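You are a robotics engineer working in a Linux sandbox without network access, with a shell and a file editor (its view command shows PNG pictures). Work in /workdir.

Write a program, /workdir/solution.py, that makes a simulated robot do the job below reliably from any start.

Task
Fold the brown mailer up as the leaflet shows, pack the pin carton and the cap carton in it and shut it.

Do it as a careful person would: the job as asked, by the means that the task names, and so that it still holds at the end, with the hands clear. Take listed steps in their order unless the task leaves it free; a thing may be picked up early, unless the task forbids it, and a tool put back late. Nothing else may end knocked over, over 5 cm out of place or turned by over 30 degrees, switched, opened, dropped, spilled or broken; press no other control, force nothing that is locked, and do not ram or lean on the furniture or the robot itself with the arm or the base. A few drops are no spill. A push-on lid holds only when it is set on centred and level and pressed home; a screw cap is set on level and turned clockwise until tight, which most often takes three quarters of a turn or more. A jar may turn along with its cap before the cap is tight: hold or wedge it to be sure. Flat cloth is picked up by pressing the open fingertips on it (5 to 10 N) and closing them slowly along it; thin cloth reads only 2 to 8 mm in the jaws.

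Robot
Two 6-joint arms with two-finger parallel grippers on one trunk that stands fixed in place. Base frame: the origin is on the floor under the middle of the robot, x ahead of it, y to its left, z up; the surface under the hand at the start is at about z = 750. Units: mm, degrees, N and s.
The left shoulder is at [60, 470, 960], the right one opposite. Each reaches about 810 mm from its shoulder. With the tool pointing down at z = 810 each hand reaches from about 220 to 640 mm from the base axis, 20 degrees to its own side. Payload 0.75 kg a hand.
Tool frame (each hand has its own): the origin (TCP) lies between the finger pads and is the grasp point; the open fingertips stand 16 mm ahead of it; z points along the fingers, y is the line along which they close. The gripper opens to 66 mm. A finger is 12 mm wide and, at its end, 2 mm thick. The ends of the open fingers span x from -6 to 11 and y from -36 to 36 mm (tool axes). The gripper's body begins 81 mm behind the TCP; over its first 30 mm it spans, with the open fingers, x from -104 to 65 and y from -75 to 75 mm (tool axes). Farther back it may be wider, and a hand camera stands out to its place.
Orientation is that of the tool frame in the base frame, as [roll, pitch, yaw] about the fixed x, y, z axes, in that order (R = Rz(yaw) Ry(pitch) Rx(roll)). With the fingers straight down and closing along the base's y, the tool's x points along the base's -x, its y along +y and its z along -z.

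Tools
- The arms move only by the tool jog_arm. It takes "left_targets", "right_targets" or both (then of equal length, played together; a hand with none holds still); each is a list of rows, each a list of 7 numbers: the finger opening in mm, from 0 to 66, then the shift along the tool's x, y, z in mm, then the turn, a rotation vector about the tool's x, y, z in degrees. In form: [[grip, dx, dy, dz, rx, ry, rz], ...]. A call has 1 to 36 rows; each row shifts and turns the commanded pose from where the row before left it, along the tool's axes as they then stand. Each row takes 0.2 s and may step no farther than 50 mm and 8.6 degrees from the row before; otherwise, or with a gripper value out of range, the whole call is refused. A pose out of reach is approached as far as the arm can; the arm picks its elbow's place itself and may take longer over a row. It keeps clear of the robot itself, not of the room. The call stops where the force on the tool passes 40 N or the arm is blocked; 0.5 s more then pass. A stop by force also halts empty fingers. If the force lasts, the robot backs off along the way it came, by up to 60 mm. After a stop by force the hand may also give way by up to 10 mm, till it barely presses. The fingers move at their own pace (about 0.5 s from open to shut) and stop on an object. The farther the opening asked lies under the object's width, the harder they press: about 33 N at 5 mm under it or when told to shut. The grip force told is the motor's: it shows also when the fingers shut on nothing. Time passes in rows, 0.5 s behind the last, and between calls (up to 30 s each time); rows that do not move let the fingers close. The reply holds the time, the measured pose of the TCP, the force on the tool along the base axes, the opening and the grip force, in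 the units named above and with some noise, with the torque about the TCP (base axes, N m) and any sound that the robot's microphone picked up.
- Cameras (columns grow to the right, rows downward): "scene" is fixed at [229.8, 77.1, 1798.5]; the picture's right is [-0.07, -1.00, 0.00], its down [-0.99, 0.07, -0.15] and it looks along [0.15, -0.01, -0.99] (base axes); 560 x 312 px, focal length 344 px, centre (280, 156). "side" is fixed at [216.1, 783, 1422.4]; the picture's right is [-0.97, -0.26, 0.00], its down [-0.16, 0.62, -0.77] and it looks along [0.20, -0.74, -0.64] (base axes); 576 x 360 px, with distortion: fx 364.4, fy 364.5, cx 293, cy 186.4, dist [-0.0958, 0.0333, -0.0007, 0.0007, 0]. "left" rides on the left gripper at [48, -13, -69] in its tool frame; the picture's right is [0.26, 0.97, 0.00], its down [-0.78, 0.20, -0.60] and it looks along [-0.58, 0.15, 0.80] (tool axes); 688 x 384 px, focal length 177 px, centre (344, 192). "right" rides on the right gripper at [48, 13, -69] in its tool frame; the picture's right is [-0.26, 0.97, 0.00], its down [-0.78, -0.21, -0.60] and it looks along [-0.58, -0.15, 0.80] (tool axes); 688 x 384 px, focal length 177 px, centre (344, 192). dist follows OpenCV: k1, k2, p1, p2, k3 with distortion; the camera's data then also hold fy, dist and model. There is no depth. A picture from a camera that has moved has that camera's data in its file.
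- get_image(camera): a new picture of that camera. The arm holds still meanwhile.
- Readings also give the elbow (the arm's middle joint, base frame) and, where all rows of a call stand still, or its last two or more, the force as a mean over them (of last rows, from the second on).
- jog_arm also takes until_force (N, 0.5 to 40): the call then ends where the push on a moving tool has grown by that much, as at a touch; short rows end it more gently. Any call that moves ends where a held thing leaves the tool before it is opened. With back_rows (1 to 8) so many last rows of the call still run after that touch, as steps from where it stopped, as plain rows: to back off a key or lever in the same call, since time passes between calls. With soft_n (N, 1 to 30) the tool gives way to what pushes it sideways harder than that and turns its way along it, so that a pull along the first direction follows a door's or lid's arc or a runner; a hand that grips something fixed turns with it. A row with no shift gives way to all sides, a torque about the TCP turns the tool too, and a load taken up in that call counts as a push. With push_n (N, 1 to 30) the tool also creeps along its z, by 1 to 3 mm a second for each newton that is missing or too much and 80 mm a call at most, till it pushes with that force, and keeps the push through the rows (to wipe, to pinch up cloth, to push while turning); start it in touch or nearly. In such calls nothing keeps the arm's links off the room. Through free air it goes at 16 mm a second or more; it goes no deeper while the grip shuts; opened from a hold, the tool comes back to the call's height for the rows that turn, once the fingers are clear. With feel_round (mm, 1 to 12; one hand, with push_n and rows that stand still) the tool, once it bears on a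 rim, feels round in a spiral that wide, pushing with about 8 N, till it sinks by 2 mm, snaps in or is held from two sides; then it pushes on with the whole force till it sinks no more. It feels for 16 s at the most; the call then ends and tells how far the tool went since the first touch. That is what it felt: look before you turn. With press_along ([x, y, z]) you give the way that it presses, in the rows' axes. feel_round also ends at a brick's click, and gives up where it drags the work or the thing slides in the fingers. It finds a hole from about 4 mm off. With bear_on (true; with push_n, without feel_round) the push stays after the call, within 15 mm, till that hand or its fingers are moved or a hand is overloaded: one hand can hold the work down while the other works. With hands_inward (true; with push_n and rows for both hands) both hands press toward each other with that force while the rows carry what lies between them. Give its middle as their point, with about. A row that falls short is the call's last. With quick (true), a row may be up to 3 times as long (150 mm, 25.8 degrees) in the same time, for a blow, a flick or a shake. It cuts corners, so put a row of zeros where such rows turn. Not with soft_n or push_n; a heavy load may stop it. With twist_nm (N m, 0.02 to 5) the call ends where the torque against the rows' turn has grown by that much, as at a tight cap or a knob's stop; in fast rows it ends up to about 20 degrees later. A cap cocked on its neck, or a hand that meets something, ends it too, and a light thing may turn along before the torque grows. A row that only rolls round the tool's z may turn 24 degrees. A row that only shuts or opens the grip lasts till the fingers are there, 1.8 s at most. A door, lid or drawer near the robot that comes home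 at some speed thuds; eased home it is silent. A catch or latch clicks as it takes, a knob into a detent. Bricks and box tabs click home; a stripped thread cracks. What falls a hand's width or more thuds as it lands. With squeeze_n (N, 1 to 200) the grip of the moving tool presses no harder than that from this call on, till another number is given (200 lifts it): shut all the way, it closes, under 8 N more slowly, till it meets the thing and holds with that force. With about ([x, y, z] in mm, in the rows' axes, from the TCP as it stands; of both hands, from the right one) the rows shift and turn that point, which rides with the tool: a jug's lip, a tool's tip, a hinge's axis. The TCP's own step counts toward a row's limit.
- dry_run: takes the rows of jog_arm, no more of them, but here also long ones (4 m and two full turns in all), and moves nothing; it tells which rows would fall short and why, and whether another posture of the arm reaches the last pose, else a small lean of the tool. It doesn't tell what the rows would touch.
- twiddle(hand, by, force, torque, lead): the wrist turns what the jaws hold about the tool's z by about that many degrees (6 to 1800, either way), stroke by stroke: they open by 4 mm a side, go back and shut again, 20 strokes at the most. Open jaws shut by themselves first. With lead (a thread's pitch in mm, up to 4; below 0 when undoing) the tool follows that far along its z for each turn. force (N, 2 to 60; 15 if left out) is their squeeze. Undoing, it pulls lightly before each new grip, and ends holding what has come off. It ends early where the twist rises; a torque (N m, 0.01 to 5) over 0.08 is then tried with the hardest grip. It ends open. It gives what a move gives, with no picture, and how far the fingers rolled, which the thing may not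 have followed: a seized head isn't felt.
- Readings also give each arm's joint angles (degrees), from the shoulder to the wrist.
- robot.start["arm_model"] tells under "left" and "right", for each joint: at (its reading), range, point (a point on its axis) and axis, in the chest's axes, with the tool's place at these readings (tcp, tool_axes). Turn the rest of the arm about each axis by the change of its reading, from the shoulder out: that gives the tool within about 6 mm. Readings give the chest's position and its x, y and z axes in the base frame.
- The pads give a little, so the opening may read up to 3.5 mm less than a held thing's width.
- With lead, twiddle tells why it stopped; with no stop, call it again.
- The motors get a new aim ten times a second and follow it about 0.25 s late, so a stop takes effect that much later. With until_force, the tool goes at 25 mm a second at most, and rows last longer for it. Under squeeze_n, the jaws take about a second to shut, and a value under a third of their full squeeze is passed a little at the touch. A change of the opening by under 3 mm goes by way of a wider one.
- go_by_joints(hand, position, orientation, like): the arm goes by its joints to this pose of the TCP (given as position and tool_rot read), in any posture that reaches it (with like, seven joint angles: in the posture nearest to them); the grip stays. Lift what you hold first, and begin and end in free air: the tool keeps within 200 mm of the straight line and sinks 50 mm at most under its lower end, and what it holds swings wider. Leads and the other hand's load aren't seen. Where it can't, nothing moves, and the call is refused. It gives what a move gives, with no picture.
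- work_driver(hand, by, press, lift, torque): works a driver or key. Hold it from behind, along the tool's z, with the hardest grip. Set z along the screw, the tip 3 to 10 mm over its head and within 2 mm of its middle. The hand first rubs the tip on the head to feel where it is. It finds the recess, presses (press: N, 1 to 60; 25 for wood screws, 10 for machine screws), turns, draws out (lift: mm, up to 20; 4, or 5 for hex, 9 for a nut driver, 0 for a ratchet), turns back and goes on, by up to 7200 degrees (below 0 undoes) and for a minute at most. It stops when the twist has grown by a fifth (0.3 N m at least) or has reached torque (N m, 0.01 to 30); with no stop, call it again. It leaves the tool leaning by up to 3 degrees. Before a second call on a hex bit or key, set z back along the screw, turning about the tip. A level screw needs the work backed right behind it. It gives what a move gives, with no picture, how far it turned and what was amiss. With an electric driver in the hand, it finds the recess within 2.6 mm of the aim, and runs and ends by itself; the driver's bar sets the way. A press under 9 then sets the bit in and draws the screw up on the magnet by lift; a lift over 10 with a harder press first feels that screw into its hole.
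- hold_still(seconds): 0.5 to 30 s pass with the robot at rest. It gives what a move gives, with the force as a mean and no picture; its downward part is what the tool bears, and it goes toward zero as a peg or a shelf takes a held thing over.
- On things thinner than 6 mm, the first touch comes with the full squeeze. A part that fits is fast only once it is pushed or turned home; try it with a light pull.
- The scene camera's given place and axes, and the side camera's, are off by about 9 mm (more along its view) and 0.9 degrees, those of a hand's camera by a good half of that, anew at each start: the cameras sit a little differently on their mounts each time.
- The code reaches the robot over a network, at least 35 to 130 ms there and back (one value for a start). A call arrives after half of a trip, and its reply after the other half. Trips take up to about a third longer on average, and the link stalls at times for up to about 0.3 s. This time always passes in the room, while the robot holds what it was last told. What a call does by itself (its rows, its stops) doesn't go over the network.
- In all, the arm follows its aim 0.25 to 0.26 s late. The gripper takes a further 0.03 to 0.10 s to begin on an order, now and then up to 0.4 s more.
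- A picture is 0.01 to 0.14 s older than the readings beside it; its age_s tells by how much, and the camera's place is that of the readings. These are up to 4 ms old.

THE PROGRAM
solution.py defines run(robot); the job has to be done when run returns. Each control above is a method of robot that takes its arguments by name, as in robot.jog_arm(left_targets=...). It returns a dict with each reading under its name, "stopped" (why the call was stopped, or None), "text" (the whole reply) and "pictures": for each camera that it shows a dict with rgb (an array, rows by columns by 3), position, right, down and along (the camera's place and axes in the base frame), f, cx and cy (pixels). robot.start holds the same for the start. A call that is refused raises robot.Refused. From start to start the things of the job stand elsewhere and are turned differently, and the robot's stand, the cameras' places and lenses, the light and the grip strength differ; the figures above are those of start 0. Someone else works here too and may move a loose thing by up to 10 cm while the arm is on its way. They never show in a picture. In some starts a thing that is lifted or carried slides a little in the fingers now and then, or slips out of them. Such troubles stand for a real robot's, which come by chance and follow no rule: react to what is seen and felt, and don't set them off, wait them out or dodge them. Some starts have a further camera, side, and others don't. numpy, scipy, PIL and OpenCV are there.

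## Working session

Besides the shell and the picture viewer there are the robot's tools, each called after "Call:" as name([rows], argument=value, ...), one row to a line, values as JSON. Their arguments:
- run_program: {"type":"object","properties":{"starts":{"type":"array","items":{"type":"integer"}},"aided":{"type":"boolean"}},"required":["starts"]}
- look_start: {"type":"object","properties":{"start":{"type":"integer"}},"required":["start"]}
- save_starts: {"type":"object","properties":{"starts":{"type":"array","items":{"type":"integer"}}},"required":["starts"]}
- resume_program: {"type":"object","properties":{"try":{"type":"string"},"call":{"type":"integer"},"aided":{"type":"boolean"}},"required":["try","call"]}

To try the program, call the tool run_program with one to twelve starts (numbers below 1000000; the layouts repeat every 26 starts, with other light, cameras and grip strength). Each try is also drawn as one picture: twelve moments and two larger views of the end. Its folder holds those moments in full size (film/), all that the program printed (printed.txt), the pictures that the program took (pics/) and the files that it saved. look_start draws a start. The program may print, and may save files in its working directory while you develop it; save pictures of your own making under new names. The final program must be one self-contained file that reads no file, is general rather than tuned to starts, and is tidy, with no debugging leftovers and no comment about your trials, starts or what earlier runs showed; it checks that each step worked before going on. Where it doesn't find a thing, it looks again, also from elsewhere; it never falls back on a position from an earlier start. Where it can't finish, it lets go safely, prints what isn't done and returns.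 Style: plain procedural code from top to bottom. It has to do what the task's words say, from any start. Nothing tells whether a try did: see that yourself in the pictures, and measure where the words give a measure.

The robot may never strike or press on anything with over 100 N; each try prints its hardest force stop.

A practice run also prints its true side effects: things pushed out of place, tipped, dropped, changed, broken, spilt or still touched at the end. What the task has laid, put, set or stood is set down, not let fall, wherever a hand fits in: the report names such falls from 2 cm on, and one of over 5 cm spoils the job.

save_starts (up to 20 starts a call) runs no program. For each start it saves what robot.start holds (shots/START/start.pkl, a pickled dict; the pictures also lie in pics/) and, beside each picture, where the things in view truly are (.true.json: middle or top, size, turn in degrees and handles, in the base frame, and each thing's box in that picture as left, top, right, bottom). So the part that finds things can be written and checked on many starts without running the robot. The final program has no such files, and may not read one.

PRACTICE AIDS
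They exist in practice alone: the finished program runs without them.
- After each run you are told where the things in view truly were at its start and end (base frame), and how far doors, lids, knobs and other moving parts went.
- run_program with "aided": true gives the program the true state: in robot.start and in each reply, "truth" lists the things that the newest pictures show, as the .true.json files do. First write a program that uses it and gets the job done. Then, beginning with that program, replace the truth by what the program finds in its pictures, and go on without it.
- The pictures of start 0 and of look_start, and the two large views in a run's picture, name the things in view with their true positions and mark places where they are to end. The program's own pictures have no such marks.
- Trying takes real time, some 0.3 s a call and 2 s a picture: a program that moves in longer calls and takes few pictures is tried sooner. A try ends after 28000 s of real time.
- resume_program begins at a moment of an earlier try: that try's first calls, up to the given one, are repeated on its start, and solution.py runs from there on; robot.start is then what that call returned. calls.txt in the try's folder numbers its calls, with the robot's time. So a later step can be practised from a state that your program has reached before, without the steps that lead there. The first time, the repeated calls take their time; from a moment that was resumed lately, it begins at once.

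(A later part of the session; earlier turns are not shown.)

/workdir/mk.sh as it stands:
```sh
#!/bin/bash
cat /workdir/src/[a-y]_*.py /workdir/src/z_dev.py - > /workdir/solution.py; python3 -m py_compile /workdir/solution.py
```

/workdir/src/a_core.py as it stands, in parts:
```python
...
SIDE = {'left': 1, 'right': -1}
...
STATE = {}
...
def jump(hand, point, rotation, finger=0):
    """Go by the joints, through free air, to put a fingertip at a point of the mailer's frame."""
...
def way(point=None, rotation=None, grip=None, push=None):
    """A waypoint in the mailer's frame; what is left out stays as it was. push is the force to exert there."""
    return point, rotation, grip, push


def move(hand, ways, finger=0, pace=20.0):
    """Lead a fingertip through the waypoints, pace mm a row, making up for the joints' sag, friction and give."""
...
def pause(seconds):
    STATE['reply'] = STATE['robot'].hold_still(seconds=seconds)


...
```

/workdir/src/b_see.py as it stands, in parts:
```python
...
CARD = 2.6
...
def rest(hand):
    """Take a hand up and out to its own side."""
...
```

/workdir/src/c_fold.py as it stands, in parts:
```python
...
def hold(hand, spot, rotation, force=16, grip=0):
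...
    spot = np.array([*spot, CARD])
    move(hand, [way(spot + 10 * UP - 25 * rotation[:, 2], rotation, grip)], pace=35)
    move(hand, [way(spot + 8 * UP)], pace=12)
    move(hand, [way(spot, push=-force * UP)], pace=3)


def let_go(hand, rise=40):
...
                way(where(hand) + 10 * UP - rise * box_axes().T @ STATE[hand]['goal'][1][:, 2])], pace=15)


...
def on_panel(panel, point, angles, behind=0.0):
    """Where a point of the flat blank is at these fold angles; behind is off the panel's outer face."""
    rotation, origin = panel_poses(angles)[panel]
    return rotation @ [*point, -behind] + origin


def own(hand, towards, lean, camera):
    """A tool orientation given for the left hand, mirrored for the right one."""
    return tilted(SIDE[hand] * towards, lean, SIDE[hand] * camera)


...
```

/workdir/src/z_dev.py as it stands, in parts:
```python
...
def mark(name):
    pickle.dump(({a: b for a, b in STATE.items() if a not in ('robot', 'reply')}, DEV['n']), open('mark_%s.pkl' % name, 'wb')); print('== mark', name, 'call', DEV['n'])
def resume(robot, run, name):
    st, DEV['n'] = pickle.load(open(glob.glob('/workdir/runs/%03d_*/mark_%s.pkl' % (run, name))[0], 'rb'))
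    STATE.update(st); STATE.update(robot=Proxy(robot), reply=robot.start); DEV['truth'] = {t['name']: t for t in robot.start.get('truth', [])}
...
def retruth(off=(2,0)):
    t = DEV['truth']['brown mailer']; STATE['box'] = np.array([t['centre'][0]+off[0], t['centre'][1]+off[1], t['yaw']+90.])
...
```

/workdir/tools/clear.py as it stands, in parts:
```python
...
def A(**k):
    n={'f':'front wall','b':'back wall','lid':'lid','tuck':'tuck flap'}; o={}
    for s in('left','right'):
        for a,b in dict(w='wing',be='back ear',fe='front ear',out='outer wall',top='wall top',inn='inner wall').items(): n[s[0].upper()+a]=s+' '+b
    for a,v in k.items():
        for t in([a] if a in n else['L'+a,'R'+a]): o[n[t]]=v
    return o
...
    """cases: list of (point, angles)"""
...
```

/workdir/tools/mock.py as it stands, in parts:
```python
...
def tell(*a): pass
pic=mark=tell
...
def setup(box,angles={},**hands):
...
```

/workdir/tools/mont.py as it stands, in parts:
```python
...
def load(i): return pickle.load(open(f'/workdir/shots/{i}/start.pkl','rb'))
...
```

```bash
cd /workdir && cat src/c_fold.py src/z_dev.py tools/mock.py tools/clear.py tools/v.py
```

```text
# ---------------------------------------------------------------- folding

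def on_flap(crease, outwards, radius, angle, behind=0.0):
    """A point of a flap that is hinged on the table at crease and lay towards outwards; behind is off its outer face."""
    out, angle = heading(outwards), np.radians(angle)
    return (np.array([*crease, CARD / 2]) + radius * (np.cos(angle) * out + np.sin(angle) * UP)
            + behind * (np.sin(angle) * out - np.cos(angle) * UP))


def hold(hand, spot, rotation, force=16, grip=0):
    """Press the fingertips on the card, so that it stays put while the other hand folds."""
    spot = np.array([*spot, CARD])
    move(hand, [way(spot + 10 * UP - 25 * rotation[:, 2], rotation, grip)], pace=35)
    move(hand, [way(spot + 8 * UP)], pace=12)
    move(hand, [way(spot, push=-force * UP)], pace=3)


def let_go(hand, rise=40):
    move(hand, [way(push=np.zeros(3)), way(where(hand) + 10 * UP),
                way(where(hand) + 10 * UP - rise * box_axes().T @ STATE[hand]['goal'][1][:, 2])], pace=15)


def swing(outwards, angle, along=0.0, across=0.0):
    """A vector given along a rising flap, from its crease outwards, and across it, the way it folds."""
    out, angle = heading(outwards), np.radians(angle)
    return along * (np.cos(angle) * out + np.sin(angle) * UP) + across * (np.cos(angle) * UP - np.sin(angle) * out)


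def peel(hand, crease, outwards, length, rotation, force):
    """Bend a flat flap up a little: the lower fingertip slides along the table, leans on its edge and lifts it by friction."""
    out = heading(outwards)
    finger = -1 if rotation[2, 1] > 0 else 1
    edge = np.array([*crease, 1.0]) + (length + 1) * out
    move(hand, [way(edge + 8 * out + 30 * UP, rotation, 66)], finger, pace=35)
    move(hand, [way(edge + 8 * out + 6 * UP)], finger, pace=12)
    move(hand, [way(edge + 7 * out, push=-3 * UP)], finger, pace=3)
    tell('down', hand, finger)
    bias = (where(hand, finger)[2] - 1) * UP
    move(hand, [way(edge + bias, push=-2 * UP - 1.5 * out), way(push=-1.5 * UP - force * out)], finger, pace=3)
    tell('edge', hand, finger)
    move(hand, [way(edge + bias + 4 * UP, push=-force * out)], finger, pace=1)
    move(hand, [way(on_flap(crease, outwards, length + 1, angle) + bias, push=swing(outwards, angle, -force, 1))
                for angle in range(8, 49, 4)], finger, pace=2.5)
    tell('peel', hand, finger)
    pause(2)
    move(hand, [way(push=np.zeros(3)), way(on_flap(crease, outwards, length + 18, 36))], finger, pace=10)
    tell('set', hand, finger)
    return finger


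def handle(panel, point, inwards, angles, flip=1):
    """The pose of a hand that pinches a panel at a point of the flat blank, fingers pointing towards inwards."""
    rotation, origin = panel_poses(angles)[panel]
    along = heading(inwards)
    return rotation @ [*point, CARD / 2] + origin, rotation @ np.stack([np.cross(flip * UP, along), flip * UP, along], 1)



def on_panel(panel, point, angles, behind=0.0):
    """Where a point of the flat blank is at these fold angles; behind is off the panel's outer face."""
    rotation, origin = panel_poses(angles)[panel]
    return rotation @ [*point, -behind] + origin


def own(hand, towards, lean, camera):
    """A tool orientation given for the left hand, mirrored for the right one."""
    return tilted(SIDE[hand] * towards, lean, SIDE[hand] * camera)


def slide(hand, box):
    """Drag the mailer to another place with the fingertips that press on it."""
    point, rotation = where(hand), box_axes().T @ STATE[hand]['goal'][1]
    push = box_axes().T @ STATE[hand]['push']
    before = to_base(point)
    STATE['box'] = np.array(box, float)
    point[2] = CARD
    off = point - to_box(before)
    move(hand, [way(point, rotation, push=-7 * UP + 4 * off / np.linalg.norm(off))], pace=6)
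    move(hand, [way(push=push)]); tell('slid', hand)


def fold_front_wall():
    crease = (-51.5, 28)
    jump('right', (-110, -150, 130), tilted(180, 6, -90), 1)
    move('right', [way((-112, 28, 70))], 1, pace=40)
    move('left', [way(push=(-2, 0, -17))])
    peel('right', crease, 180, 58.9, tilted(180, 6, -90), 4.5)
    move('left', [way(push=-15 * UP)])
    move('right', [way((-122, 28, 20), tilted(180, 14, -90)), way((-120, 28, 5))], 1, pace=10); tell('low', 'right', 1)

    def at(angle):
        lean, grip = (np.interp(angle, [5, 40, 70, 115], values) for values in ([18, 30, 38, 50], [66, 66, 55, 26]))
        return way(on_flap(crease, 180, 47, angle), tilted(180, lean, -90), grip, swing(180, angle, 0, angle / 70))

    move('right', [at(angle) for angle in range(4, 45, 5)], 1, pace=5); tell('44', 'right', 1)
    move('right', [at(angle) for angle in range(50, 146, 5)], 1, pace=7); tell('140', 'right', 1)
    pause(8)
    move('right', [way(on_flap(crease, 180, 52, 115, 2), push=np.zeros(3), grip=50), way(on_flap(crease, 180, 60, 80, 6), grip=66),
                   way((-90, 10, 110))], 1, pace=12); tell('front', 'right', 1)
    STATE['angles']['front wall'] = 82


def fold_back_wall():
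    def grasp(angle, inwards):
        angles = {'back wall': angle, 'lid': np.interp(angle, [60, 140], [0, -5]), 'right wing': np.interp(angle, [0, 70], [45, 0])}
        return handle('right wing', (170, -87), inwards, angles, -1)

    jump('left', (150, 60, 110), tilted(90, 40))
    hold('left', (168, 20), tilted(90, 40), 18)
    jump('right', (173, -150, 110), tilted(-90, 35), -1)
    peel('right', (175, -76.9), -90, 49.5, tilted(-90, 35), 7)
    move('right', [way((160, -170, 90), grip=44)], -1)
    point, rotation = grasp(0, 80)
    jump('right', (160, -170, 90), rotation, 1)
    move('right', [way((168, -143, 8))], 1, pace=15)
    move('right', [way((168, -140, 0), push=-2 * UP), way((170, -105, 0)), way((170, -95, 4), push=np.zeros(3)), way((170, -86, 7)),
                   way(grip=10)], 1, pace=5)
    move('right', [way(point, rotation, 0)], pace=5); tell('clamp', 'right')
    let_go('left', 70)
    move('left', [way((0, 142, 60), own('left', 90, 40, 90), 66)], pace=30)
    hold('left', (0, 142), own('left', 90, 40, 90), 15, 66)
    move('right', [way(*grasp(angle, 80)) for angle in range(5, 26, 5)]
         + [way(grip=10), way(), way(), way(*grasp(30, 110)), way(grip=0), way(), way()]
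         + [way(*grasp(angle, 110), push=swing(0, angle, 0, angle / 70)) for angle in range(35, 146, 5)], pace=11); tell('140', 'right')
    pause(8)
    move('right', [way(*grasp(angle, 110), push=np.zeros(3)) for angle in range(140, 80, -5)] + [way(grip=40), way((60, -190, 160))], pace=15); tell('back', 'right')
    STATE['angles'].update({'back wall': 82, 'right wing': 12})
    rest('right')
    let_go('left', 20)
    move('left', [way((0, 190, 60), own('left', 90, 44, 180), 0), way((20, 130, 35))])
    hold('left', (20, 76), own('left', 93, 46, 180), 14)


def fold_ear(hand, end):
    panel, side = hand + ' %s ear' % end, SIDE[hand]
    spot = (81.5 if end == 'back' else -81.5, side * 117)

    def at(angle, behind=7, shift=(0, 0, 0)):
        rotation = own(hand, np.interp(angle, [0, 100], [100, 122]), 48, 180) if end == 'back' else own(hand, 100, 22, 110)
        return way(on_panel(panel, spot, {**STATE['angles'], panel: angle}, behind) + np.array(shift) * [1, side, 1], rotation, 0)

    move(hand, [at(0, 28, (0, 60, 70)), at(0, 28, (0, 35, 15)), at(0, 28)], pace=30)
    move(hand, [at(angle) for angle in range(0, 146, 9)], pace=7); tell('140', hand)
    STATE['angles'][panel] = 86
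    pause(8)
    move(hand, [at(angle, 10) for angle in (130, 110, 90, 70)] + [at(70, 14, (0, 70, 70))], pace=15); tell(panel, hand)


def clamp_front_wall(hand):
    """Pinch the front wall from above and press it down, which holds the box and leaves its inside free."""
    side = SIDE[hand]
    point, rotation = handle('front wall', (-84, 38 * side), -32 * side, {'front wall': 85}, side)
    back = -rotation[:, 2]
    move(hand, [way(point + 70 * back + [-10, 0, 0], rotation, 50)], pace=30)
    move(hand, [way(point)], pace=15)
    move(hand, [way(grip=10), way(grip=0), way(), way()], pace=10); tell('clamp', hand)
    move(hand, [way(push=-14 * UP)]); tell('press', hand)


def release_front_wall(hand):
    back = -box_axes().T @ STATE[hand]['goal'][1][:, 2]
    move(hand, [way(push=np.zeros(3)), way(grip=50), way(), way(where(hand) + 75 * back + [-10, 0, 0])], pace=20)


def roll_side_wall(hand):
    side = SIDE[hand]
    inner, outer = hand + ' inner wall', hand + ' outer wall'

    def bent(up, over):
        return {outer: up, hand + ' wall top': over / 2, inner: over / 2}

    peel(hand, (-22, 151 * side), 90 * side, 59, own(hand, 90, 33, 180), 6)
    finger = -side
    move(hand, [way((-10, 230 * side, 40), own(hand, 90, 46, 180), 0), way((-10, 222 * side, 7))], finger, pace=15); tell('low', hand, finger)
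    mark('low' + hand)
    for up, over, reach, lean, tilt, grip in ((0, 6, 46, 46, 0, 0), (10, 15, 44, 46, 0, 0), (30, 35, 42, 46, 0, 0), (50, 60, 40, 48, 0, 0), (62, 78, 38, 48, 0, 55),
            (70, 92, 36, 48, 0, 50), (90, 92, 35, 35, 6, 0), (90, 115, 35, 27, 10, 0), (90, 135, 37, 20, 14, 0), (90, 160, 40, 8, 20, 0), (90, 174, 42, 0, 24, 0)):
        point = on_panel(inner, (0, (154 + reach) * side), bent(up, over), 1)
        if up == 90:
            grip = min(55, (90.5 - side * point[1]) / np.cos(np.radians(lean)) - 2)
        move(hand, [way(point, turn([0, -tilt, 0]) @ own(hand, 90, lean, 180), grip)], finger, pace=5); tell('comb %d %d g%d' % (up, over, grip), hand, finger)
    move(hand, [way((0, 84.8 * side, 18), grip=0), way(), way(), way()], pace=5); tell('pinch', hand)
    move(hand, [way(grip=30), way(), way((-25, 86 * side, 70)), way((-40, 150 * side, 110))], pace=15); tell('done', hand)

# ================= development only
import pickle, glob
np.set_printoptions(suppress=True, precision=1, linewidth=150)
DEV = dict(n=0, log=[], truth={})
class Proxy:
    def __init__(s, r): s.r = r; s.start = r.start; s.Refused = r.Refused
    def __getattr__(s, k):
        def call(**kw):
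            r = getattr(s.r, k)(**kw); DEV['n'] += 1
            DEV['truth'] = {t['name']: t for t in r.get('truth', [])} or DEV['truth']
            if k == 'get_image':
                pickle.dump((r, {a: b for a, b in STATE.items() if a not in ('robot', 'reply')}), open('p%d_%s.pkl' % (DEV['n'], kw['camera']), 'wb'))
            else:
                snd = [l for l in r['text'].split('\n') if 'sound' in l.lower() or 'heard' in l.lower()]
                if snd: print('   #', DEV['n'], *snd)
                DEV['log'].append((DEV['n'], k, {h: dict(STATE[h]) for h in SIDE}, {a: b for a, b in r.items() if a not in ('pictures', 'text')}))
            return r
        return call
SH = {'left':'L','right':'R','front':'f','back':'b','outer':'out','inner':'in','wall':'','ear':'e','top':'top','lid':'lid','wing':'w','tuck':'tuck','flap':''}
def f0(v, n=0): return '(' + ' '.join('%.*f' % (n, x) for x in v) + ')'
def parts():
    o = []; s = ''
    for n, t in DEV['truth'].items():
        if 'now' in t and abs(t['now']) > 1: o.append(''.join(SH[w] for w in n.split()[2:]) + '=%d' % round(t['now']))
        elif n == 'brown mailer':
            q = to_box(t['centre']); s = '[%d %d %d y%d%s] ' % (round(q[0]), round(q[1]), round(q[2]), round(t['yaw'] + 90 - STATE['box'][2]), ' t%d' % t['tilt'] if t['tilt'] > 1 else '')
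    return s + ' '.join(sorted(o))
def tell(tag='', h=None, finger=0):
    s = '%d %s' % (DEV['n'], tag)
    if h:
        p, R = STATE[h]['goal']; g = to_box(p + R @ fingertip(finger, STATE[h]['grip'])); w = where(h, finger)
        s += ' %s%s e%s F%s' % (h[0], f0(w), f0(w - g, 1), f0(felt(h)))
        if STATE[h]['grip'] < STATE['reply'][h + '_grip_width'] - 1: s += ' g%.1f' % STATE['reply'][h + '_grip_width']
    print(s, parts())
def ang(n): return DEV['truth'].get('brown mailer '+n,{}).get('now',-999)
def pic(c, tag=''):
    STATE['robot'].get_image(camera=c); tell('pic ' + c + ' ' + tag)
def mark(name):
    pickle.dump(({a: b for a, b in STATE.items() if a not in ('robot', 'reply')}, DEV['n']), open('mark_%s.pkl' % name, 'wb')); print('== mark', name, 'call', DEV['n'])
def resume(robot, run, name):
    st, DEV['n'] = pickle.load(open(glob.glob('/workdir/runs/%03d_*/mark_%s.pkl' % (run, name))[0], 'rb'))
    STATE.update(st); STATE.update(robot=Proxy(robot), reply=robot.start); DEV['truth'] = {t['name']: t for t in robot.start.get('truth', [])}
def begin(robot):
    wake(Proxy(robot)); note_cameras(); DEV['truth'] = {t['name']: t for t in robot.start.get('truth', [])}
def run(robot):
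    try: trial(robot)
    except Trouble as e: print('TROUBLE', e); tell()
    finally: pickle.dump(DEV['log'], open('log.pkl', 'wb'))
def dry(hand, point, R, grip, finger):
    R = box_axes() @ R; p = to_base(point) - R @ fingertip(finger, grip); p0, R0 = read_pose(hand)
    r = STATE['robot'].r.dry_run(**{hand + '_targets': [[float(grip), *map(float, R0.T @ (p - p0)), *map(float, turn_of(R0.T @ R))]]})
    return r['text']
def retruth(off=(2,0)):
    t = DEV['truth']['brown mailer']; STATE['box'] = np.array([t['centre'][0]+off[0], t['centre'][1]+off[1], t['yaw']+90.])
def DEVHOOK(*a): pass
def resume_pic(robot, run, n):
    st = pickle.load(open(glob.glob('/workdir/runs/%03d_*/p%d_*.pkl' % (run, n))[0], 'rb'))[1]; DEV['n'] = n
    STATE.update(st); STATE.update(robot=Proxy(robot), reply=robot.start); DEV['truth'] = {t['name']: t for t in robot.start.get('truth', [])}
import sys,glob,traceback
from scipy.spatial import cKDTree
exec(open('/workdir/tools/clear.py').read())
for f in sorted(glob.glob('/workdir/src/[c-y]_*.py')): exec(compile(open(f).read(),f,'exec'))
class Fake:
    Refused=RuntimeError
    def rep(s): return dict(stopped=None,text='',**{h+'_grip_width':max(1.8,STATE[h]['grip']) for h in SIDE},**{h+'_ft_force':[0,0,0] for h in SIDE})
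    def __getattr__(s,k): return lambda **kw: s.rep()
def true_joints(h): return inverse(h,*STATE[h]['goal'])
def tell(*a): pass
pic=mark=tell
BOD={}
def pts(hand,p,R,g):
    g=int(round(g/4)*4)
    if g not in BOD: BOD[g]={k:v[::2] for k,v in body(g).items()}
    B={k:v@R.T+p for k,v in BOD[g].items()}
    P=forward(hand,inverse(hand,p,R))[2]; ball=np.vstack([np.eye(3),-np.eye(3)])*35
    B['arm']=(np.linspace(P[3],P[2],8)[:,None]+ball).reshape(-1,3)
    return {k:(v-[*STATE['box'][:2],TABLE])@box_axes() for k,v in B.items()}
LIM=8; SKIP=set()
def DEVHOOK(hand,st,finger):
    arm=STATE[hand]; kind='move'
    if finger is None:
        kind='JUMP'; q0=true_joints(hand); S=[(*forward(hand,q0+(st-q0)*t)[:2],arm['grip']) for t in np.linspace(0,1,14)]
    else: S=[s[:3] for s in st][::max(1,len(st)//14)]+[st[-1][:3]]
    o=OTHER[hand]; T=cKDTree(np.vstack(list(pts(o,*STATE[o]['goal'],STATE[o]['grip']).values())))
    poses=panel_poses(STATE['angles']); hit={}; qs=[]
    for i,(p,R,g) in enumerate(S):
        qs.append(inverse(hand,p,R))
        for k,P in pts(hand,p,R,g).items():
            def note(n,d,lim):
                key=(k[0] if k[0] in 'tf' else k)+'/'+n
                if d<lim and d<hit.get(key,(99,))[0]: hit[key]=(d,i)
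            if k[0] not in'tf' or kind=='JUMP': note('table',P[:,2].min(),LIM)
            W=P@box_axes().T+[*STATE['box'][:2],0]; note('robot',np.hypot(np.maximum(W[:,0]-160,0),np.maximum(W[:,2]-75,0)).min(),15)
            note('OTHER',T.query(P)[0].min(),25)
            for n,ol in OUTLINES.items():
                if poses[n][0][2,2]>.999 and abs(poses[n][1][2])<1 or n in SKIP: continue
                note(n.replace('left ','L').replace('right ','R'),plate_dist((P-poses[n][1])@poses[n][0],ol).min(),LIM if kind=='move' else 25)
    qs=np.array(qs); w=[]
    if qs[:,2].min()<35: w.append('q3=%d'%qs[:,2].min())
    if abs(qs[:,3]).max()>158: w.append('q5=%d'%abs(qs[:,3]).max())
    if qs[:,4].min()<16 or qs[:,4].max()>112: w.append('q6=%d..%d'%(qs[:,4].min(),qs[:,4].max()))
    if abs(qs[:,5]).max()>158: w.append('q7=%d'%abs(qs[:,5]).max())
    fr=[f for f in traceback.extract_stack() if '/src/' in f.filename]
    if hit or w: print('>'.join('%s:%d'%(f.name,f.lineno) for f in fr[-2:]),hand[0],kind,*w,'; '.join('%s %d@%d'%(k,*v) for k,v in hit.items()))
def setup(box,angles={},**hands):
    STATE.clear(); STATE.update(robot=Fake(),box=np.zeros(3),angles=dict(angles))
    for h in SIDE:
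        R=tilted(0,0); g=(to_base((330,330*SIDE[h],200))-R@fingertip(0,0),R)
        STATE[h]=dict(offsets=np.zeros(6),aim=g,goal=g,grip=66.,push=np.zeros(3))
    STATE['box']=np.array(box,float)
    for h,(p,R,g) in hands.items():
        R=box_axes()@R; G=(to_base(p)-R@fingertip(0,g),R); STATE[h].update(aim=G,goal=G,grip=g)
    STATE['reply']=STATE['robot'].rep()
exec(sys.stdin.read())
exec(open('/workdir/src/a_core.py').read()); exec(open('/workdir/src/b_see.py').read())
np.set_printoptions(suppress=True,precision=0,linewidth=150)
def boxpts(x,y,z,st=6):
    g=[np.linspace(a,b,max(2,int(abs(b-a)/st)+1)) for a,b in(x,y,z)]; return np.stack(np.meshgrid(*g),-1).reshape(-1,3)
def body(g):
    B={}
    for s in(1,-1):
        P=np.vstack([boxpts((np.interp(z,[-52,16],[-25,0]),np.interp(z,[-52,-35,16],[28,20,9])),(s*(g/2+np.interp(z,[-50,16],[6,0])),s*(g/2+np.interp(z,[-55,-20,16],[27,17,2]))),(z,z),4) for z in range(-72,17,4)])
        B['f%+d'%s]=P[P[:,2]<-4]; B['t%+d'%s]=P[P[:,2]>=-4]
    B['rail']=boxpts((-20,22),(-76,76),(-102,-72)); B['cam']=boxpts((22,65),(-22,22),(-92,-72)); B['dummy']=boxpts((-110,-62),(-22,22),(-138,-93))
    B['motor']=boxpts((-62,28),(-32,32),(-160,-100),10)
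    return B
def plate_dist(P,outline):
    o=np.array(outline,float); a=o; b=np.roll(o,-1,0); d=b-a; q=P[:,None,:2]-a
    t=np.clip((q*d).sum(-1)/(d*d).sum(-1),0,1); e=np.linalg.norm(q-t[...,None]*d,axis=-1).min(1)
    cr=((a[:,1]>P[:,None,1])!=(b[:,1]>P[:,None,1]))&(P[:,None,0]<a[:,0]+d[:,0]*(P[:,None,1]-a[:,1])/np.where(d[:,1]==0,1e-9,d[:,1]))
    return np.hypot(np.where(cr.sum(1)%2,0,e),np.maximum(np.abs(P[:,2]-1.3)-1.3,0))
def A(**k):
    n={'f':'front wall','b':'back wall','lid':'lid','tuck':'tuck flap'}; o={}
    for s in('left','right'):
        for a,b in dict(w='wing',be='back ear',fe='front ear',out='outer wall',top='wall top',inn='inner wall').items(): n[s[0].upper()+a]=s+' '+b
    for a,v in k.items():
        for t in([a] if a in n else['L'+a,'R'+a]): o[n[t]]=v
    return o
def placed(point,R,grip,finger): 
    p=np.array(point,float)-R@fingertip(finger,grip); return p,{k:v@R.T+p for k,v in body(grip).items()}
def check(tag,hand,point,R,grip=0,finger=0,ang={},other=None,xs=((345,0,0),(357,0,0)),lim=10):
    p,B=placed(point,R,grip,finger); s=tag+' '
    for bx in xs:
        STATE['box']=np.array(bx,float); q=inverse(hand,to_base(p),box_axes()@R); s+=('' if comfortable(q) else 'BAD')+str(q[1:])
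    poses=panel_poses(ang); hits=[]
    for k,P in B.items():
        act=k[0]=='t' and (finger==0 or int(k[1:])==finger)
        if P[:,2].min()<lim and not act: hits.append('%s/table %d'%(k,P[:,2].min()))
        W=P@turn([0,0,xs[0][2]]).T+[xs[0][0],0,0]; d=np.hypot(np.maximum(W[:,0]-140,0),np.maximum(W[:,2]-85,0)).min()
        if d<lim+10: hits.append('%s/robot %d'%(k,d))
        for n,o in OUTLINES.items():
            if poses[n][0][2,2]>.999 and abs(poses[n][1][2])<1: continue
            d=plate_dist((P-poses[n][1])@poses[n][0],o).min()
            if d<lim and not (act and d>2): hits.append('%s/%s %d'%(k,n.replace('left ','L').replace('right ','R'),d))
    if other:
        from scipy.spatial import cKDTree
        d=cKDTree(np.vstack(list(placed(*other)[1].values()))).query(np.vstack(list(B.values())))[0].min(); 
        if d<60: hits.append('other %d'%d)
    print(s,'; '.join(hits))
def arc(hinge,d,r,th,off=0):
    th=np.radians(th); d=np.array([*d,0.]); return np.array([*hinge,1.3])+r*(np.cos(th)*d+np.sin(th)*UP)+off*(np.sin(th)*d-np.cos(th)*UP)
def signed(P,poses,names):
    return min(plate_dist((P-poses[n][1])@poses[n][0],OUTLINES[n]).min() for n in names)
def scan(tag,hand,cases,azs,leans,cams,grip=0,finger=0,skip=(),xs=((345,0,0),(357,0,0)),top=4,other=None,cap=30):
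    """cases: list of (point, angles)"""
    from scipy.spatial import cKDTree
    B=body(grip); P0=np.vstack([v[::3] for k,v in B.items() if k[0]!='t' or (finger and int(k[1:])!=finger)]); out=[]
    Pt=np.vstack([v[::3] for k,v in B.items() if k[0] not in 'tf'])
    T=cKDTree(np.vstack(list(placed(*other)[1].values()))) if other else None
    for az in azs:
      for l in leans:
        for c in cams:
            R=tilted(az,l,c); m=cap; ok=True
            for point,ang in cases:
                p=np.array(point,float)-R@fingertip(finger,grip)
                for bx in xs:
                    STATE['box']=np.array(bx,float); q=inverse(hand,to_base(p),box_axes()@R); ok&=comfortable(q) and q[4]>18 and q[2]>32
                if not ok: break
                P=P0@R.T+p; poses=panel_poses(ang); names=[n for n in OUTLINES if n not in skip and not(poses[n][0][2,2]>.999 and abs(poses[n][1][2])<1)]
                W=P+[xs[0][0],0,0]
                m=min(m,(Pt@R.T+p)[:,2].min()-3,np.hypot(np.maximum(W[:,0]-140,0),np.maximum(W[:,2]-85,0)).min()-5,signed(P,poses,names) if names else 99,T.query(P)[0].min()-10 if T else 99)
            if ok: out.append((round(m),az,l,c))
    print(tag,sorted(out,key=lambda x:(-x[0],x[2]))[:top])
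import sys,glob,cv2,numpy as np
# v.py run [cols] [scale] names...   names: call numbers of pics or f<k> for film frames
run=glob.glob(f'/workdir/runs/{int(sys.argv[1]):03d}_*')[0]; cols=int(sys.argv[2]); sc=float(sys.argv[3])
import pickle
ims=[]
for n in sys.argv[4:]:
    crop=None
    if ':' in n: n,c=n.split(':'); crop=[int(x) for x in c.split(',')]
    if n[0]=='f': im=cv2.imread(glob.glob(f'{run}/film/{int(n[1:]):02d}_*')[0])
    else:
        r=pickle.load(open(glob.glob(f'{run}/p{n}_*.pkl')[0],'rb'))[0]; im=list(r['pictures'].values())[0]['rgb'][:,:,::-1].copy()
        im=(255*(im/255.)**0.8).astype(np.uint8)
    if crop: im=im[crop[1]:crop[3],crop[0]:crop[2]]; im=cv2.resize(im,None,fx=600/im.shape[1],fy=600/im.shape[1],interpolation=cv2.INTER_CUBIC)
    im=cv2.resize(im,None,fx=sc,fy=sc,interpolation=cv2.INTER_CUBIC if sc>1 else cv2.INTER_AREA)
    cv2.putText(im,n,(3,16),0,0.6,(0,255,255),2); ims.append(im)
h=max(x.shape[0] for x in ims); w=max(x.shape[1] for x in ims); rows=-(-len(ims)//cols)
M=np.zeros((h*rows,w*cols,3),np.uint8)
for k,x in enumerate(ims): M[k//cols*h:k//cols*h+x.shape[0],k%cols*w:k%cols*w+x.shape[1]]=x
cv2.imwrite('/workdir/view/a.png',M)
```

View /workdir/start0/pics/000_scene.png

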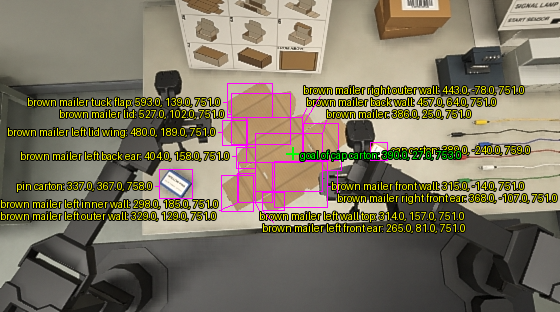

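```bash
cd /workdir && ls runs/034_start5 runs/034_start5/film && cat runs/034_start5/printed.txt && cat shots/5/*scene*.true.json | head -c 5000; ls view
```

```text
runs/034_start5:
calls.txt
film
film.png
log.pkl
mark_front.pkl
mark_rears.pkl
p81_scene.pkl
p91_scene.pkl
pics
printed.txt
solution.py

runs/034_start5/film:
00_109s.png
01_119s.png
02_130s.png
03_138s.png
04_148s.png
05_156s.png
06_177s.png
07_177s.png
08_188s.png
09_200s.png
10_222s.png
11_232s.png
63 true [-2 0 1 y0] Lfe=1 b=76
69 down r(-119 27 0) e(-0.9 -1.2 -1.0) F(0 1 3) [-3 1 1 y1] Lfe=1 b=76
70 edge r(-111 27 -0) e(0.7 -1.4 -0.1) F(-9 -1 2) [-2 1 1 y1] Lfe=1 b=76
72 peel r(-56 18 45) e(36.0 -10.1 0.3) F(-0 -1 0) [1 0 1 y3] b=76 f=6
74 set r(-116 29 45) e(-1.8 1.3 -1.1) F(2 3 -1) [1 0 1 y3] b=76 f=6
76 low r(-121 30 5) e(-0.8 1.5 -0.1) F(1 2 0) [1 0 1 y3] b=76 f=6
77 44 r(-101 28 26) e(-16.1 0.4 -8.0) F(-4 4 -2) g66.1 [2 0 2 y4] b=76 f=28
78 140 r(-18 32 33) e(-4.6 3.7 5.1) F(-3 -3 4) [3 -1 1 y4] Lfe=-3 Rfe=-3 b=76 f=136
80 front r(-91 12 108) e(-1.4 1.6 -2.4) F(-0 5 -1) [3 -1 1 y4] Lfe=-1 Rfe=-1 b=76 f=80
81 pic scene  [3 -1 1 y4] Lfe=-1 Rfe=-1 b=76 f=80
== mark front call 81
84 140 r(-26 -79 30) e(4.7 -15.1 -4.1) F(-3 -10 1) [13 7 5 y7 t2] Lfe=-2 Lout=3 Rfe=28 Rout=-7 Rtop=3 b=76 f=107
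86 right front ear r(-33 -180 103) e(-2.2 0.2 -1.3) F(0 0 -0) [14 6 1 y7] Lfe=-1 Rfe=16 Rin=1 Rtop=1 b=76 f=80
88 140 r(29 -65 34) e(-1.2 -1.5 -0.9) F(-0 0 -0) [14 6 1 y7] Lfe=-1 Rfe=16 Rlidw=9 Rtop=1 b=76 f=80
90 right back ear r(29 -180 104) e(-2.0 0.2 -0.3) F(0 -0 0) [14 6 1 y7] Lfe=-1 Rfe=16 Rin=1 Rlidw=9 Rtop=1 b=76 f=80
91 pic scene  [14 6 1 y7] Lfe=-1 Rfe=16 Rin=1 Rlidw=9 Rtop=1 b=76 f=80
== mark rears call 91
TROUBLE the right hand was stopped: stopped in row 2 (right hand): the held thing left the tool; the commanded pose is now the measured one
95  [13 5 1 y7] Lfe=-1 Rfe=16 Rtop=1 b=76 f=67
a.png
scenes0.png
scenes1.png
scenes2.png
sides.pngcat: 'shots/5/*scene*.true.json': No such file or directory
```

View /workdir/runs/034_start5/film.png

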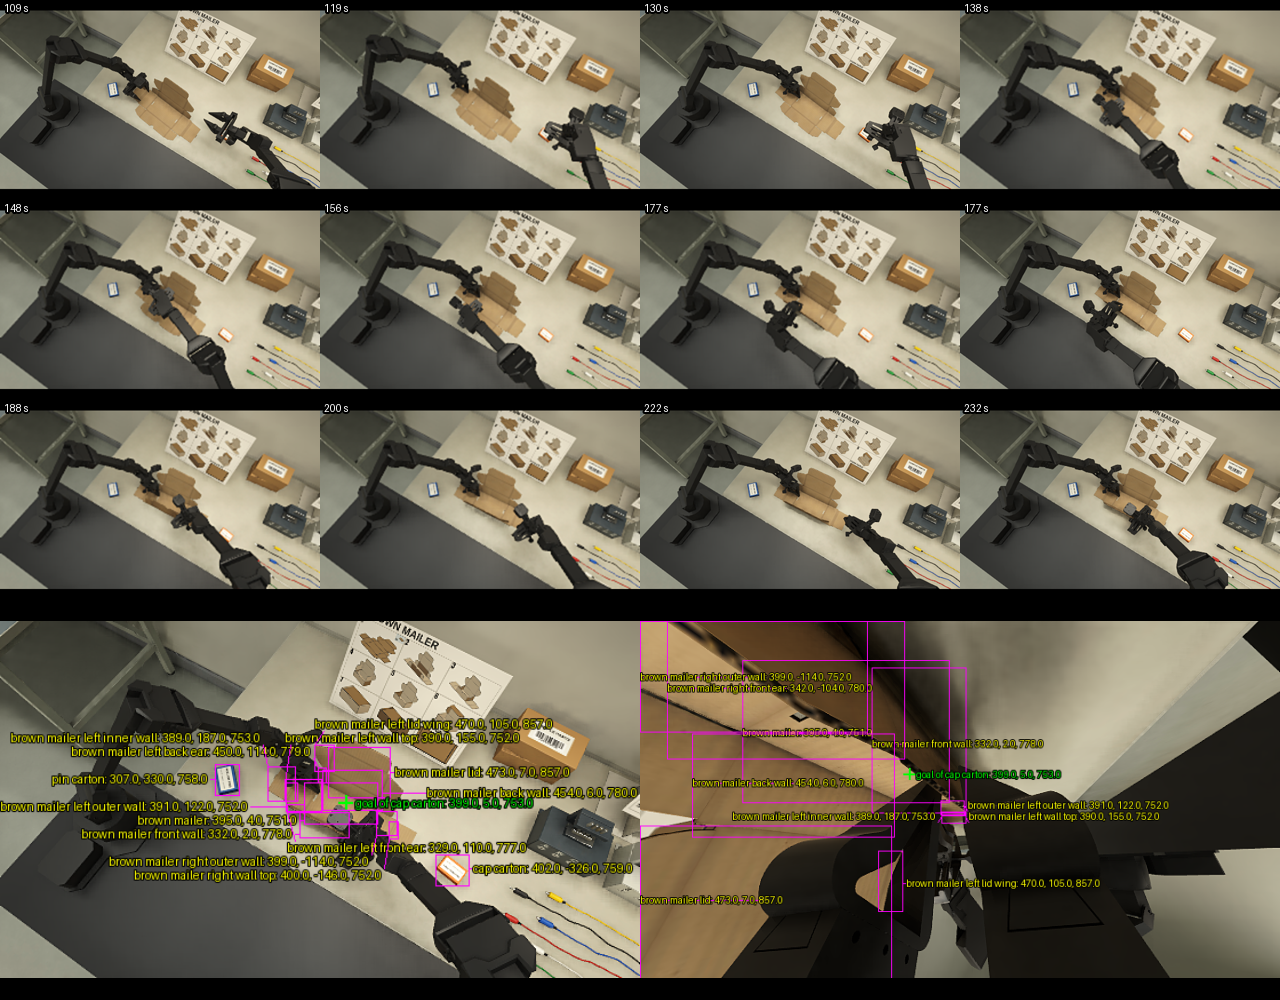

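```bash
cd /workdir && ls shots/5 shots/5/* && python3 -c "
import json,glob
d=json.load(open(glob.glob('shots/5/**/*scene*.true.json',recursive=True)[0]))
for t in (d if isinstance(d,list) else d.get('things',d)): print(t)
" | cut -c1-400
```

```text
shots/5/start.pkl

shots/5:
pics
start.pkl

shots/5/pics:
000_left.json
000_left.png
000_left.true.json
000_right.json
000_right.png
000_right.true.json
000_scene.json
000_scene.png
000_scene.true.json
000_side.json
000_side.png
000_side.true.json
{'name': 'brown mailer', 'centre': [347.0, 13.0, 751.0], 'size': [176.0, 103.0, 3.0], 'yaw': -97.0, 'tilt': 0, 'foot_top_z': [750.0, 753.0], 'box': [256, 149, 321, 207]}
{'name': 'pin carton', 'centre': [307.0, 330.0, 758.0], 'size': [80.0, 54.0, 17.0], 'yaw': -135.0, 'tilt': 0, 'foot_top_z': [750.0, 767.0], 'box': [188, 125, 209, 152]}
{'name': 'brown mailer inside', 'top': [351.0, 13.0, 753.0], 'size': [132.0, 76.0], 'yaw': -97.0}
{'name': 'cap carton', 'centre': [402.0, -326.0, 759.0], 'size': [66.0, 46.0, 18.0], 'yaw': 80.0, 'tilt': 0, 'foot_top_z': [750.0, 768.0], 'box': [381, 204, 410, 231]}
{'name': 'brown mailer right inner wall', 'centre': [324.0, -168.0, 751.0], 'handles': [[321.0, -189.0, 751.0]], 'moves': 'turns', 'axis': [-0.99, 0.13, 0.0], 'pivot': [328.0, -139.0, 751.0], 'now': -0.0, 'shut_open': [90.0, 0.0], 'box': [319, 195, 352, 231]}
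{'name': 'brown mailer right wall top', 'centre': [328.0, -136.0, 751.0], 'moves': 'turns', 'axis': [-0.99, 0.13, 0.0], 'pivot': [328.0, -133.0, 751.0], 'now': -0.0, 'shut_open': [90.0, 0.0], 'box': [317, 194, 337, 220]}
{'name': 'brown mailer left outer wall', 'centre': [363.0, 130.0, 751.0], 'moves': 'turns', 'axis': [0.99, -0.13, 0.0], 'pivot': [359.0, 101.0, 751.0], 'now': -0.0, 'shut_open': [90.0, 0.0], 'box': [242, 138, 276, 173]}
{'name': 'brown mailer right back ear', 'centre': [412.0, -103.0, 751.0], 'handles': [[407.0, -120.0, 751.0]], 'moves': 'turns', 'axis': [-0.99, 0.13, 0.0], 'pivot': [418.0, -81.0, 751.0], 'now': 0.0, 'shut_open': [90.0, 0.0], 'box': [320, 168, 339, 189]}
{'name': 'brown mailer left front ear', 'centre': [282.0, 130.0, 751.0], 'handles': [[288.0, 147.0, 751.0]], 'moves': 'turns', 'axis': [0.99, -0.13, 0.0], 'pivot': [277.0, 108.0, 751.0], 'now': -0.0, 'shut_open': [90.0, 0.0], 'box': [237, 166, 256, 186]}
{'name': 'brown mailer right outer wall', 'centre': [332.0, -104.0, 751.0], 'moves': 'turns', 'axis': [-0.99, 0.13, 0.0], 'pivot': [336.0, -74.0, 751.0], 'now': -0.0, 'shut_open': [90.0, 0.0], 'box': [301, 182, 336, 220]}
{'name': 'brown mailer left wall top', 'centre': [367.0, 163.0, 751.0], 'moves': 'turns', 'axis': [0.99, -0.13, 0.0], 'pivot': [367.0, 159.0, 751.0], 'now': -0.0, 'shut_open': [90.0, 0.0], 'box': [241, 138, 261, 161]}
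{'name': 'brown mailer left inner wall', 'centre': [371.0, 195.0, 751.0], 'handles': [[374.0, 216.0, 751.0]], 'moves': 'turns', 'axis': [0.99, -0.13, 0.0], 'pivot': [367.0, 166.0, 751.0], 'now': -0.0, 'shut_open': [90.0, 0.0], 'box': [228, 129, 260, 160]}
{'name': 'brown mailer left back ear', 'centre': [440.0, 110.0, 751.0], 'handles': [[439.0, 127.0, 751.0]], 'moves': 'turns', 'axis': [0.99, -0.13, 0.0], 'pivot': [440.0, 87.0, 751.0], 'now': 0.0, 'shut_open': [90.0, 0.0], 'box': [267, 132, 288, 149]}
{'name': 'brown mailer right lid wing', 'centre': [494.0, -105.0, 751.0], 'handles': [[501.0, -127.0, 751.0]], 'moves': 'turns', 'axis': [-0.99, 0.13, 0.0], 'pivot': [495.0, -83.0, 751.0], 'now': 0.0, 'shut_open': [90.0, 0.0], 'box': [329, 145, 350, 167]}
{'name': 'brown mailer front wall', 'centre': [267.0, 24.0, 751.0], 'moves': 'turns', 'axis': [0.13, 0.99, 0.0], 'pivot': [296.0, 20.0, 751.0], 'now': 0.0, 'shut_open': [90.0, 0.0], 'box': [245, 173, 300, 221]}
{'name': 'brown mailer right front ear', 'centre': [255.0, -83.0, 751.0], 'handles': [[256.0, -100.0, 751.0]], 'moves': 'turns', 'axis': [-0.99, 0.13, 0.0], 'pivot': [255.0, -60.0, 751.0], 'now': -0.0, 'shut_open': [90.0, 0.0], 'box': [289, 207, 311, 227]}
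```

```bash
cd /workdir && cat > /tmp/s1.py <<'E'
exec(open('/workdir/tools/clear.py').read())
exec(open('/workdir/src/c_fold.py').read())
xs=((350,0,0),(385,0,0))
an=A(f=80,b=80)
for b in (10,30,45):
  for a in (-20,0):
    scan('hold %d %d'%(a,b),'left',[((a,b,2.6),an)],range(70,150,10),(20,25,30,35,40,45),range(0,360,30),xs=xs,top=6)
for end,sg in (('front',-1),('back',1)):
  for phi in (0,45,90,140):
    an=A(f=80,b=80); an['left %s ear'%end]=phi
    p=on_panel('left %s ear'%end,(sg*66,119),an,5)
    scan('%s %d %s'%(end,phi,p),'left',[(p,an)],range(50,160,10),(40,48),(0,90,180),xs=xs,top=40,skip=('left %s ear'%end,),cap=15)
E
python3 /tmp/s1.py | sed 's/, /,/g' | cut -c1-520
```

```text
hold -20 10 [(16,80,20,0),(14,80,25,0),(12,90,20,0),(12,80,30,0),(12,80,30,330),(11,70,20,0)]
hold 0 10 [(19,120,20,0),(17,130,20,0),(17,120,25,0),(16,130,20,90),(16,130,20,270),(16,110,25,0)]
hold -20 30 [(16,80,20,0),(14,80,25,0),(12,90,20,0),(12,80,30,330),(11,70,20,0),(11,90,25,0)]
hold 0 30 [(19,120,20,0),(17,130,20,0),(17,120,25,0),(16,130,20,90),(16,130,20,270),(16,110,25,0)]
hold -20 45 [(16,80,20,0),(14,80,25,0),(13,80,45,210),(12,90,20,0),(12,80,30,330),(11,70,20,0)]
hold 0 45 [(19,120,20,0),(17,130,20,0),(16,130,20,90),(16,130,20,270),(16,110,25,0),(15,140,20,90)]
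front 0 [-60. 119.  14.] [(15,50,40,90),(15,50,40,180),(15,60,40,90),(15,60,40,180),(15,70,40,0),(15,70,40,90),(15,70,40,180),(15,80,40,0),(15,80,40,90),(15,80,40,180),(15,90,40,0),(15,90,40,90),(15,90,40,180),(15,100,40,0),(15,100,40,90),(15,100,40,180),(15,110,40,180),(15,140,40,90),(15,140,40,180),(15,50,48,90),(15,50,48,180),(15,60,48,0),(15,60,48,90),(15,60,48,180),(15,70,48,0),(15,70,48,90),(15,70,48,180),(15,80,48,0),(15,80,48,90),(15,80,48,180),(15,90,48,0),(15,90,48,90),(15,90,48,180),(15,100,48,180),(15,1
front 45 [-35. 113.  19.] [(15,50,40,90),(15,60,40,90),(15,60,40,180),(15,70,40,0),(15,70,40,90),(15,70,40,180),(15,80,40,0),(15,80,40,90),(15,80,40,180),(15,90,40,0),(15,90,40,90),(15,90,40,180),(15,100,40,0),(15,100,40,90),(15,100,40,180),(15,110,40,0),(15,110,40,180),(15,150,40,90),(15,50,48,180),(15,60,48,0),(15,60,48,90),(15,60,48,180),(15,70,48,0),(15,70,48,90),(15,70,48,180),(15,80,48,0),(15,80,48,90),(15,80,48,180),(15,90,48,0),(15,90,48,90),(15,90,48,180),(15,100,48,0),(15,100,48,90),(15,100,48,180),(15,11
front 90 [-20.  91.  22.] [(15,80,40,0),(15,80,40,180),(15,90,40,0),(15,90,40,90),(15,90,40,180),(15,100,40,0),(15,100,40,90),(15,100,40,180),(15,70,48,0),(15,70,48,90),(15,70,48,180),(15,80,48,0),(15,80,48,90),(15,80,48,180),(15,90,48,0),(15,90,48,90),(15,90,48,180),(15,100,48,0),(15,100,48,90),(15,100,48,180),(15,110,48,0),(15,110,48,180),(15,120,48,0),(15,120,48,90),(15,120,48,180),(14,60,48,180),(9,80,40,90),(9,60,48,90),(7,70,40,90),(7,140,48,90),(7,140,48,180),(5,70,40,180),(4,60,40,180),(3,60,40,90),(3,50,48
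front 140 [-28.  63.  20.] [(15,80,40,0),(15,80,48,0),(13,90,40,0),(13,90,40,90),(13,90,48,0),(13,90,48,90),(10,100,48,180),(8,90,48,180),(7,80,40,90),(7,100,40,0),(7,100,40,90),(6,100,48,0),(6,100,48,90),(5,80,48,90),(5,80,48,180),(4,70,48,0),(3,100,40,180),(3,110,48,180),(1,60,40,180),(1,70,40,90),(1,80,40,180),(1,60,48,180),(0,50,40,90),(0,50,40,180),(0,60,40,90),(0,70,40,180),(0,90,40,180),(0,150,40,90),(0,150,40,180),(0,50,48,90),(0,50,48,180),(0,60,48,90),(0,70,48,90),(0,70,48,180),(0,110,48,0),(0,130,48,0),(
back 0 [ 60. 119.  14.] [(15,50,40,180),(15,100,40,90),(15,110,40,0),(15,110,40,90),(15,110,40,180),(15,50,48,90),(15,50,48,180),(15,60,48,90),(15,60,48,180),(15,70,48,90),(15,80,48,0),(15,80,48,90),(15,80,48,180),(15,90,48,0),(15,90,48,90),(15,90,48,180),(15,100,48,0),(15,100,48,90),(15,100,48,180),(15,110,48,0),(15,110,48,90),(15,110,48,180),(15,120,48,0),(15,120,48,180),(15,130,48,0),(15,130,48,90),(15,130,48,180),(13,90,40,90),(12,50,40,90),(12,80,40,90),(12,70,48,0),(12,70,48,180),(11,60,40,90),(11,70,40,90),(
back 45 [ 35. 113.  19.] [(15,90,40,0),(15,90,40,90),(15,90,40,180),(15,100,40,0),(15,100,40,90),(15,100,40,180),(15,110,40,0),(15,110,40,90),(15,110,40,180),(15,80,48,90),(15,90,48,0),(15,90,48,90),(15,90,48,180),(15,100,48,0),(15,100,48,90),(15,100,48,180),(15,110,48,0),(15,110,48,180),(15,120,48,0),(15,120,48,180),(15,140,48,0),(15,140,48,90),(15,150,48,90),(14,70,48,90),(12,140,48,180),(12,150,48,0),(11,80,40,90),(10,80,48,0),(9,60,48,90),(9,80,48,180),(8,50,48,90),(7,70,40,90),(6,80,40,0),(4,60,40,90),(4,70,48
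back 90 [20. 91. 22.] [(15,90,40,180),(15,100,40,180),(15,80,48,0),(15,90,48,0),(15,90,48,90),(15,90,48,180),(15,100,48,0),(15,100,48,90),(15,100,48,180),(15,110,48,0),(15,110,48,180),(15,120,48,0),(15,120,48,180),(15,140,48,0),(15,140,48,90),(13,100,40,90),(12,90,40,90),(11,80,48,180),(11,140,48,180),(10,80,48,90),(9,80,40,90),(9,150,48,90),(8,80,40,180),(8,90,40,0),(8,150,48,0),(7,80,40,0),(6,100,40,0),(2,70,48,0),(1,60,48,90),(1,60,48,180),(1,70,48,90),(0,50,40,90),(0,50,40,180),(0,60,40,90),(0,60,40,180),(0,70,
back 140 [28. 63. 20.] [(15,120,48,0),(15,140,48,0),(10,150,48,0),(8,90,48,180),(8,110,48,180),(7,110,48,0),(3,100,48,180),(3,150,48,90),(1,100,40,180),(1,80,48,0),(1,90,48,0),(1,90,48,90),(1,100,48,0),(0,50,40,0),(0,50,40,90),(0,50,40,180),(0,60,40,90),(0,60,40,180),(0,70,40,90),(0,70,40,180),(0,80,40,90),(0,80,40,180),(0,90,40,0),(0,90,40,90),(0,90,40,180),(0,100,40,0),(0,100,40,90),(0,50,48,90),(0,50,48,180),(0,60,48,90),(0,60,48,180),(0,70,48,90),(0,70,48,180),(0,80,48,90),(0,80,48,180),(0,100,48,90),(0,110,48,
```

```bash
cd /workdir && python3 - <<'E'
import re
s=open('src/c_fold.py').read()
a=s.index('def fold_ear'); b=s.index('def clamp_front_wall')
s=s[:a]+'''def pin_floor(hand, spot=(0, 30), lean=22):
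    spot = (spot[0], spot[1] * SIDE[hand])
    rotation = own(hand, 120, lean, 0)
    jump(hand, (-30, 110 * SIDE[hand], 130), rotation)
    move(hand, [way(np.array([*spot, CARD]) - 80 * rotation[:, 2], grip=0)], pace=35)
    hold(hand, spot, rotation, 14)


def fold_ear(hand, end):
    panel, side = hand + ' %s ear' % end, SIDE[hand]
    spot = (66 if end == 'back' else -66, side * 119)

    def at(angle, behind=5, shift=(0, 0, 0)):
        towards = np.interp(angle, [20, 100], [85, 120] if end == 'back' else [95, 85])
        return way(on_panel(panel, spot, {**STATE['angles'], panel: angle}, behind) + np.array(shift) * [1, side, 1], own(hand, towards, 47, 0), 0)

    move(hand, [at(0, 22, (0, 60, 60)), at(0, 22, (0, 30, 10)), at(0, 22)], pace=30)
    for first in range(0, 140, 36):
        move(hand, [at(angle) for angle in range(first, first + 37, 9)], pace=7); tell('%d' % (first + 36), hand)
    STATE['angles'][panel] = 82
    pause(8)
    move(hand, [at(angle, 8) for angle in (130, 110, 90, 70)] + [at(70, 12, (0, 70, 60))], pace=15); tell(panel, hand)


'''+s[b:]
open('src/c_fold.py','w').write(s)
E
python3 tools/mock.py <<'E'
setup((375,0,0),A(f=80,b=78))
pin_floor('left')
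jump('right',(-60,-200,90),own('right',90,47,0))
SKIP|={'right front ear'}
fold_ear('right','front')
SKIP.clear(); SKIP|={'right back ear'}
fold_ear('right','back')
E
./mk.sh <<'E'
def trial(robot):
    resume(robot,34,'front')
    STATE['angles'].update({'back wall':76,'front wall':80})
    let_go('left',70); rest('left'); retruth(); tell('free')
    pin_floor('left'); tell('pin','left'); retruth()
    jump('right',(-90,-200,120),own('right',90,47,0))
    fold_ear('right','front')
    fold_ear('right','back')
    rest('right'); pic('scene'); mark('rears')
E
```

```text
fold_ear:153 r move f/Rfront ear 3@4
fold_ear:153 r move f/Rfront ear 1@2
fold_ear:156 r move f/Rfront ear 2@0
```

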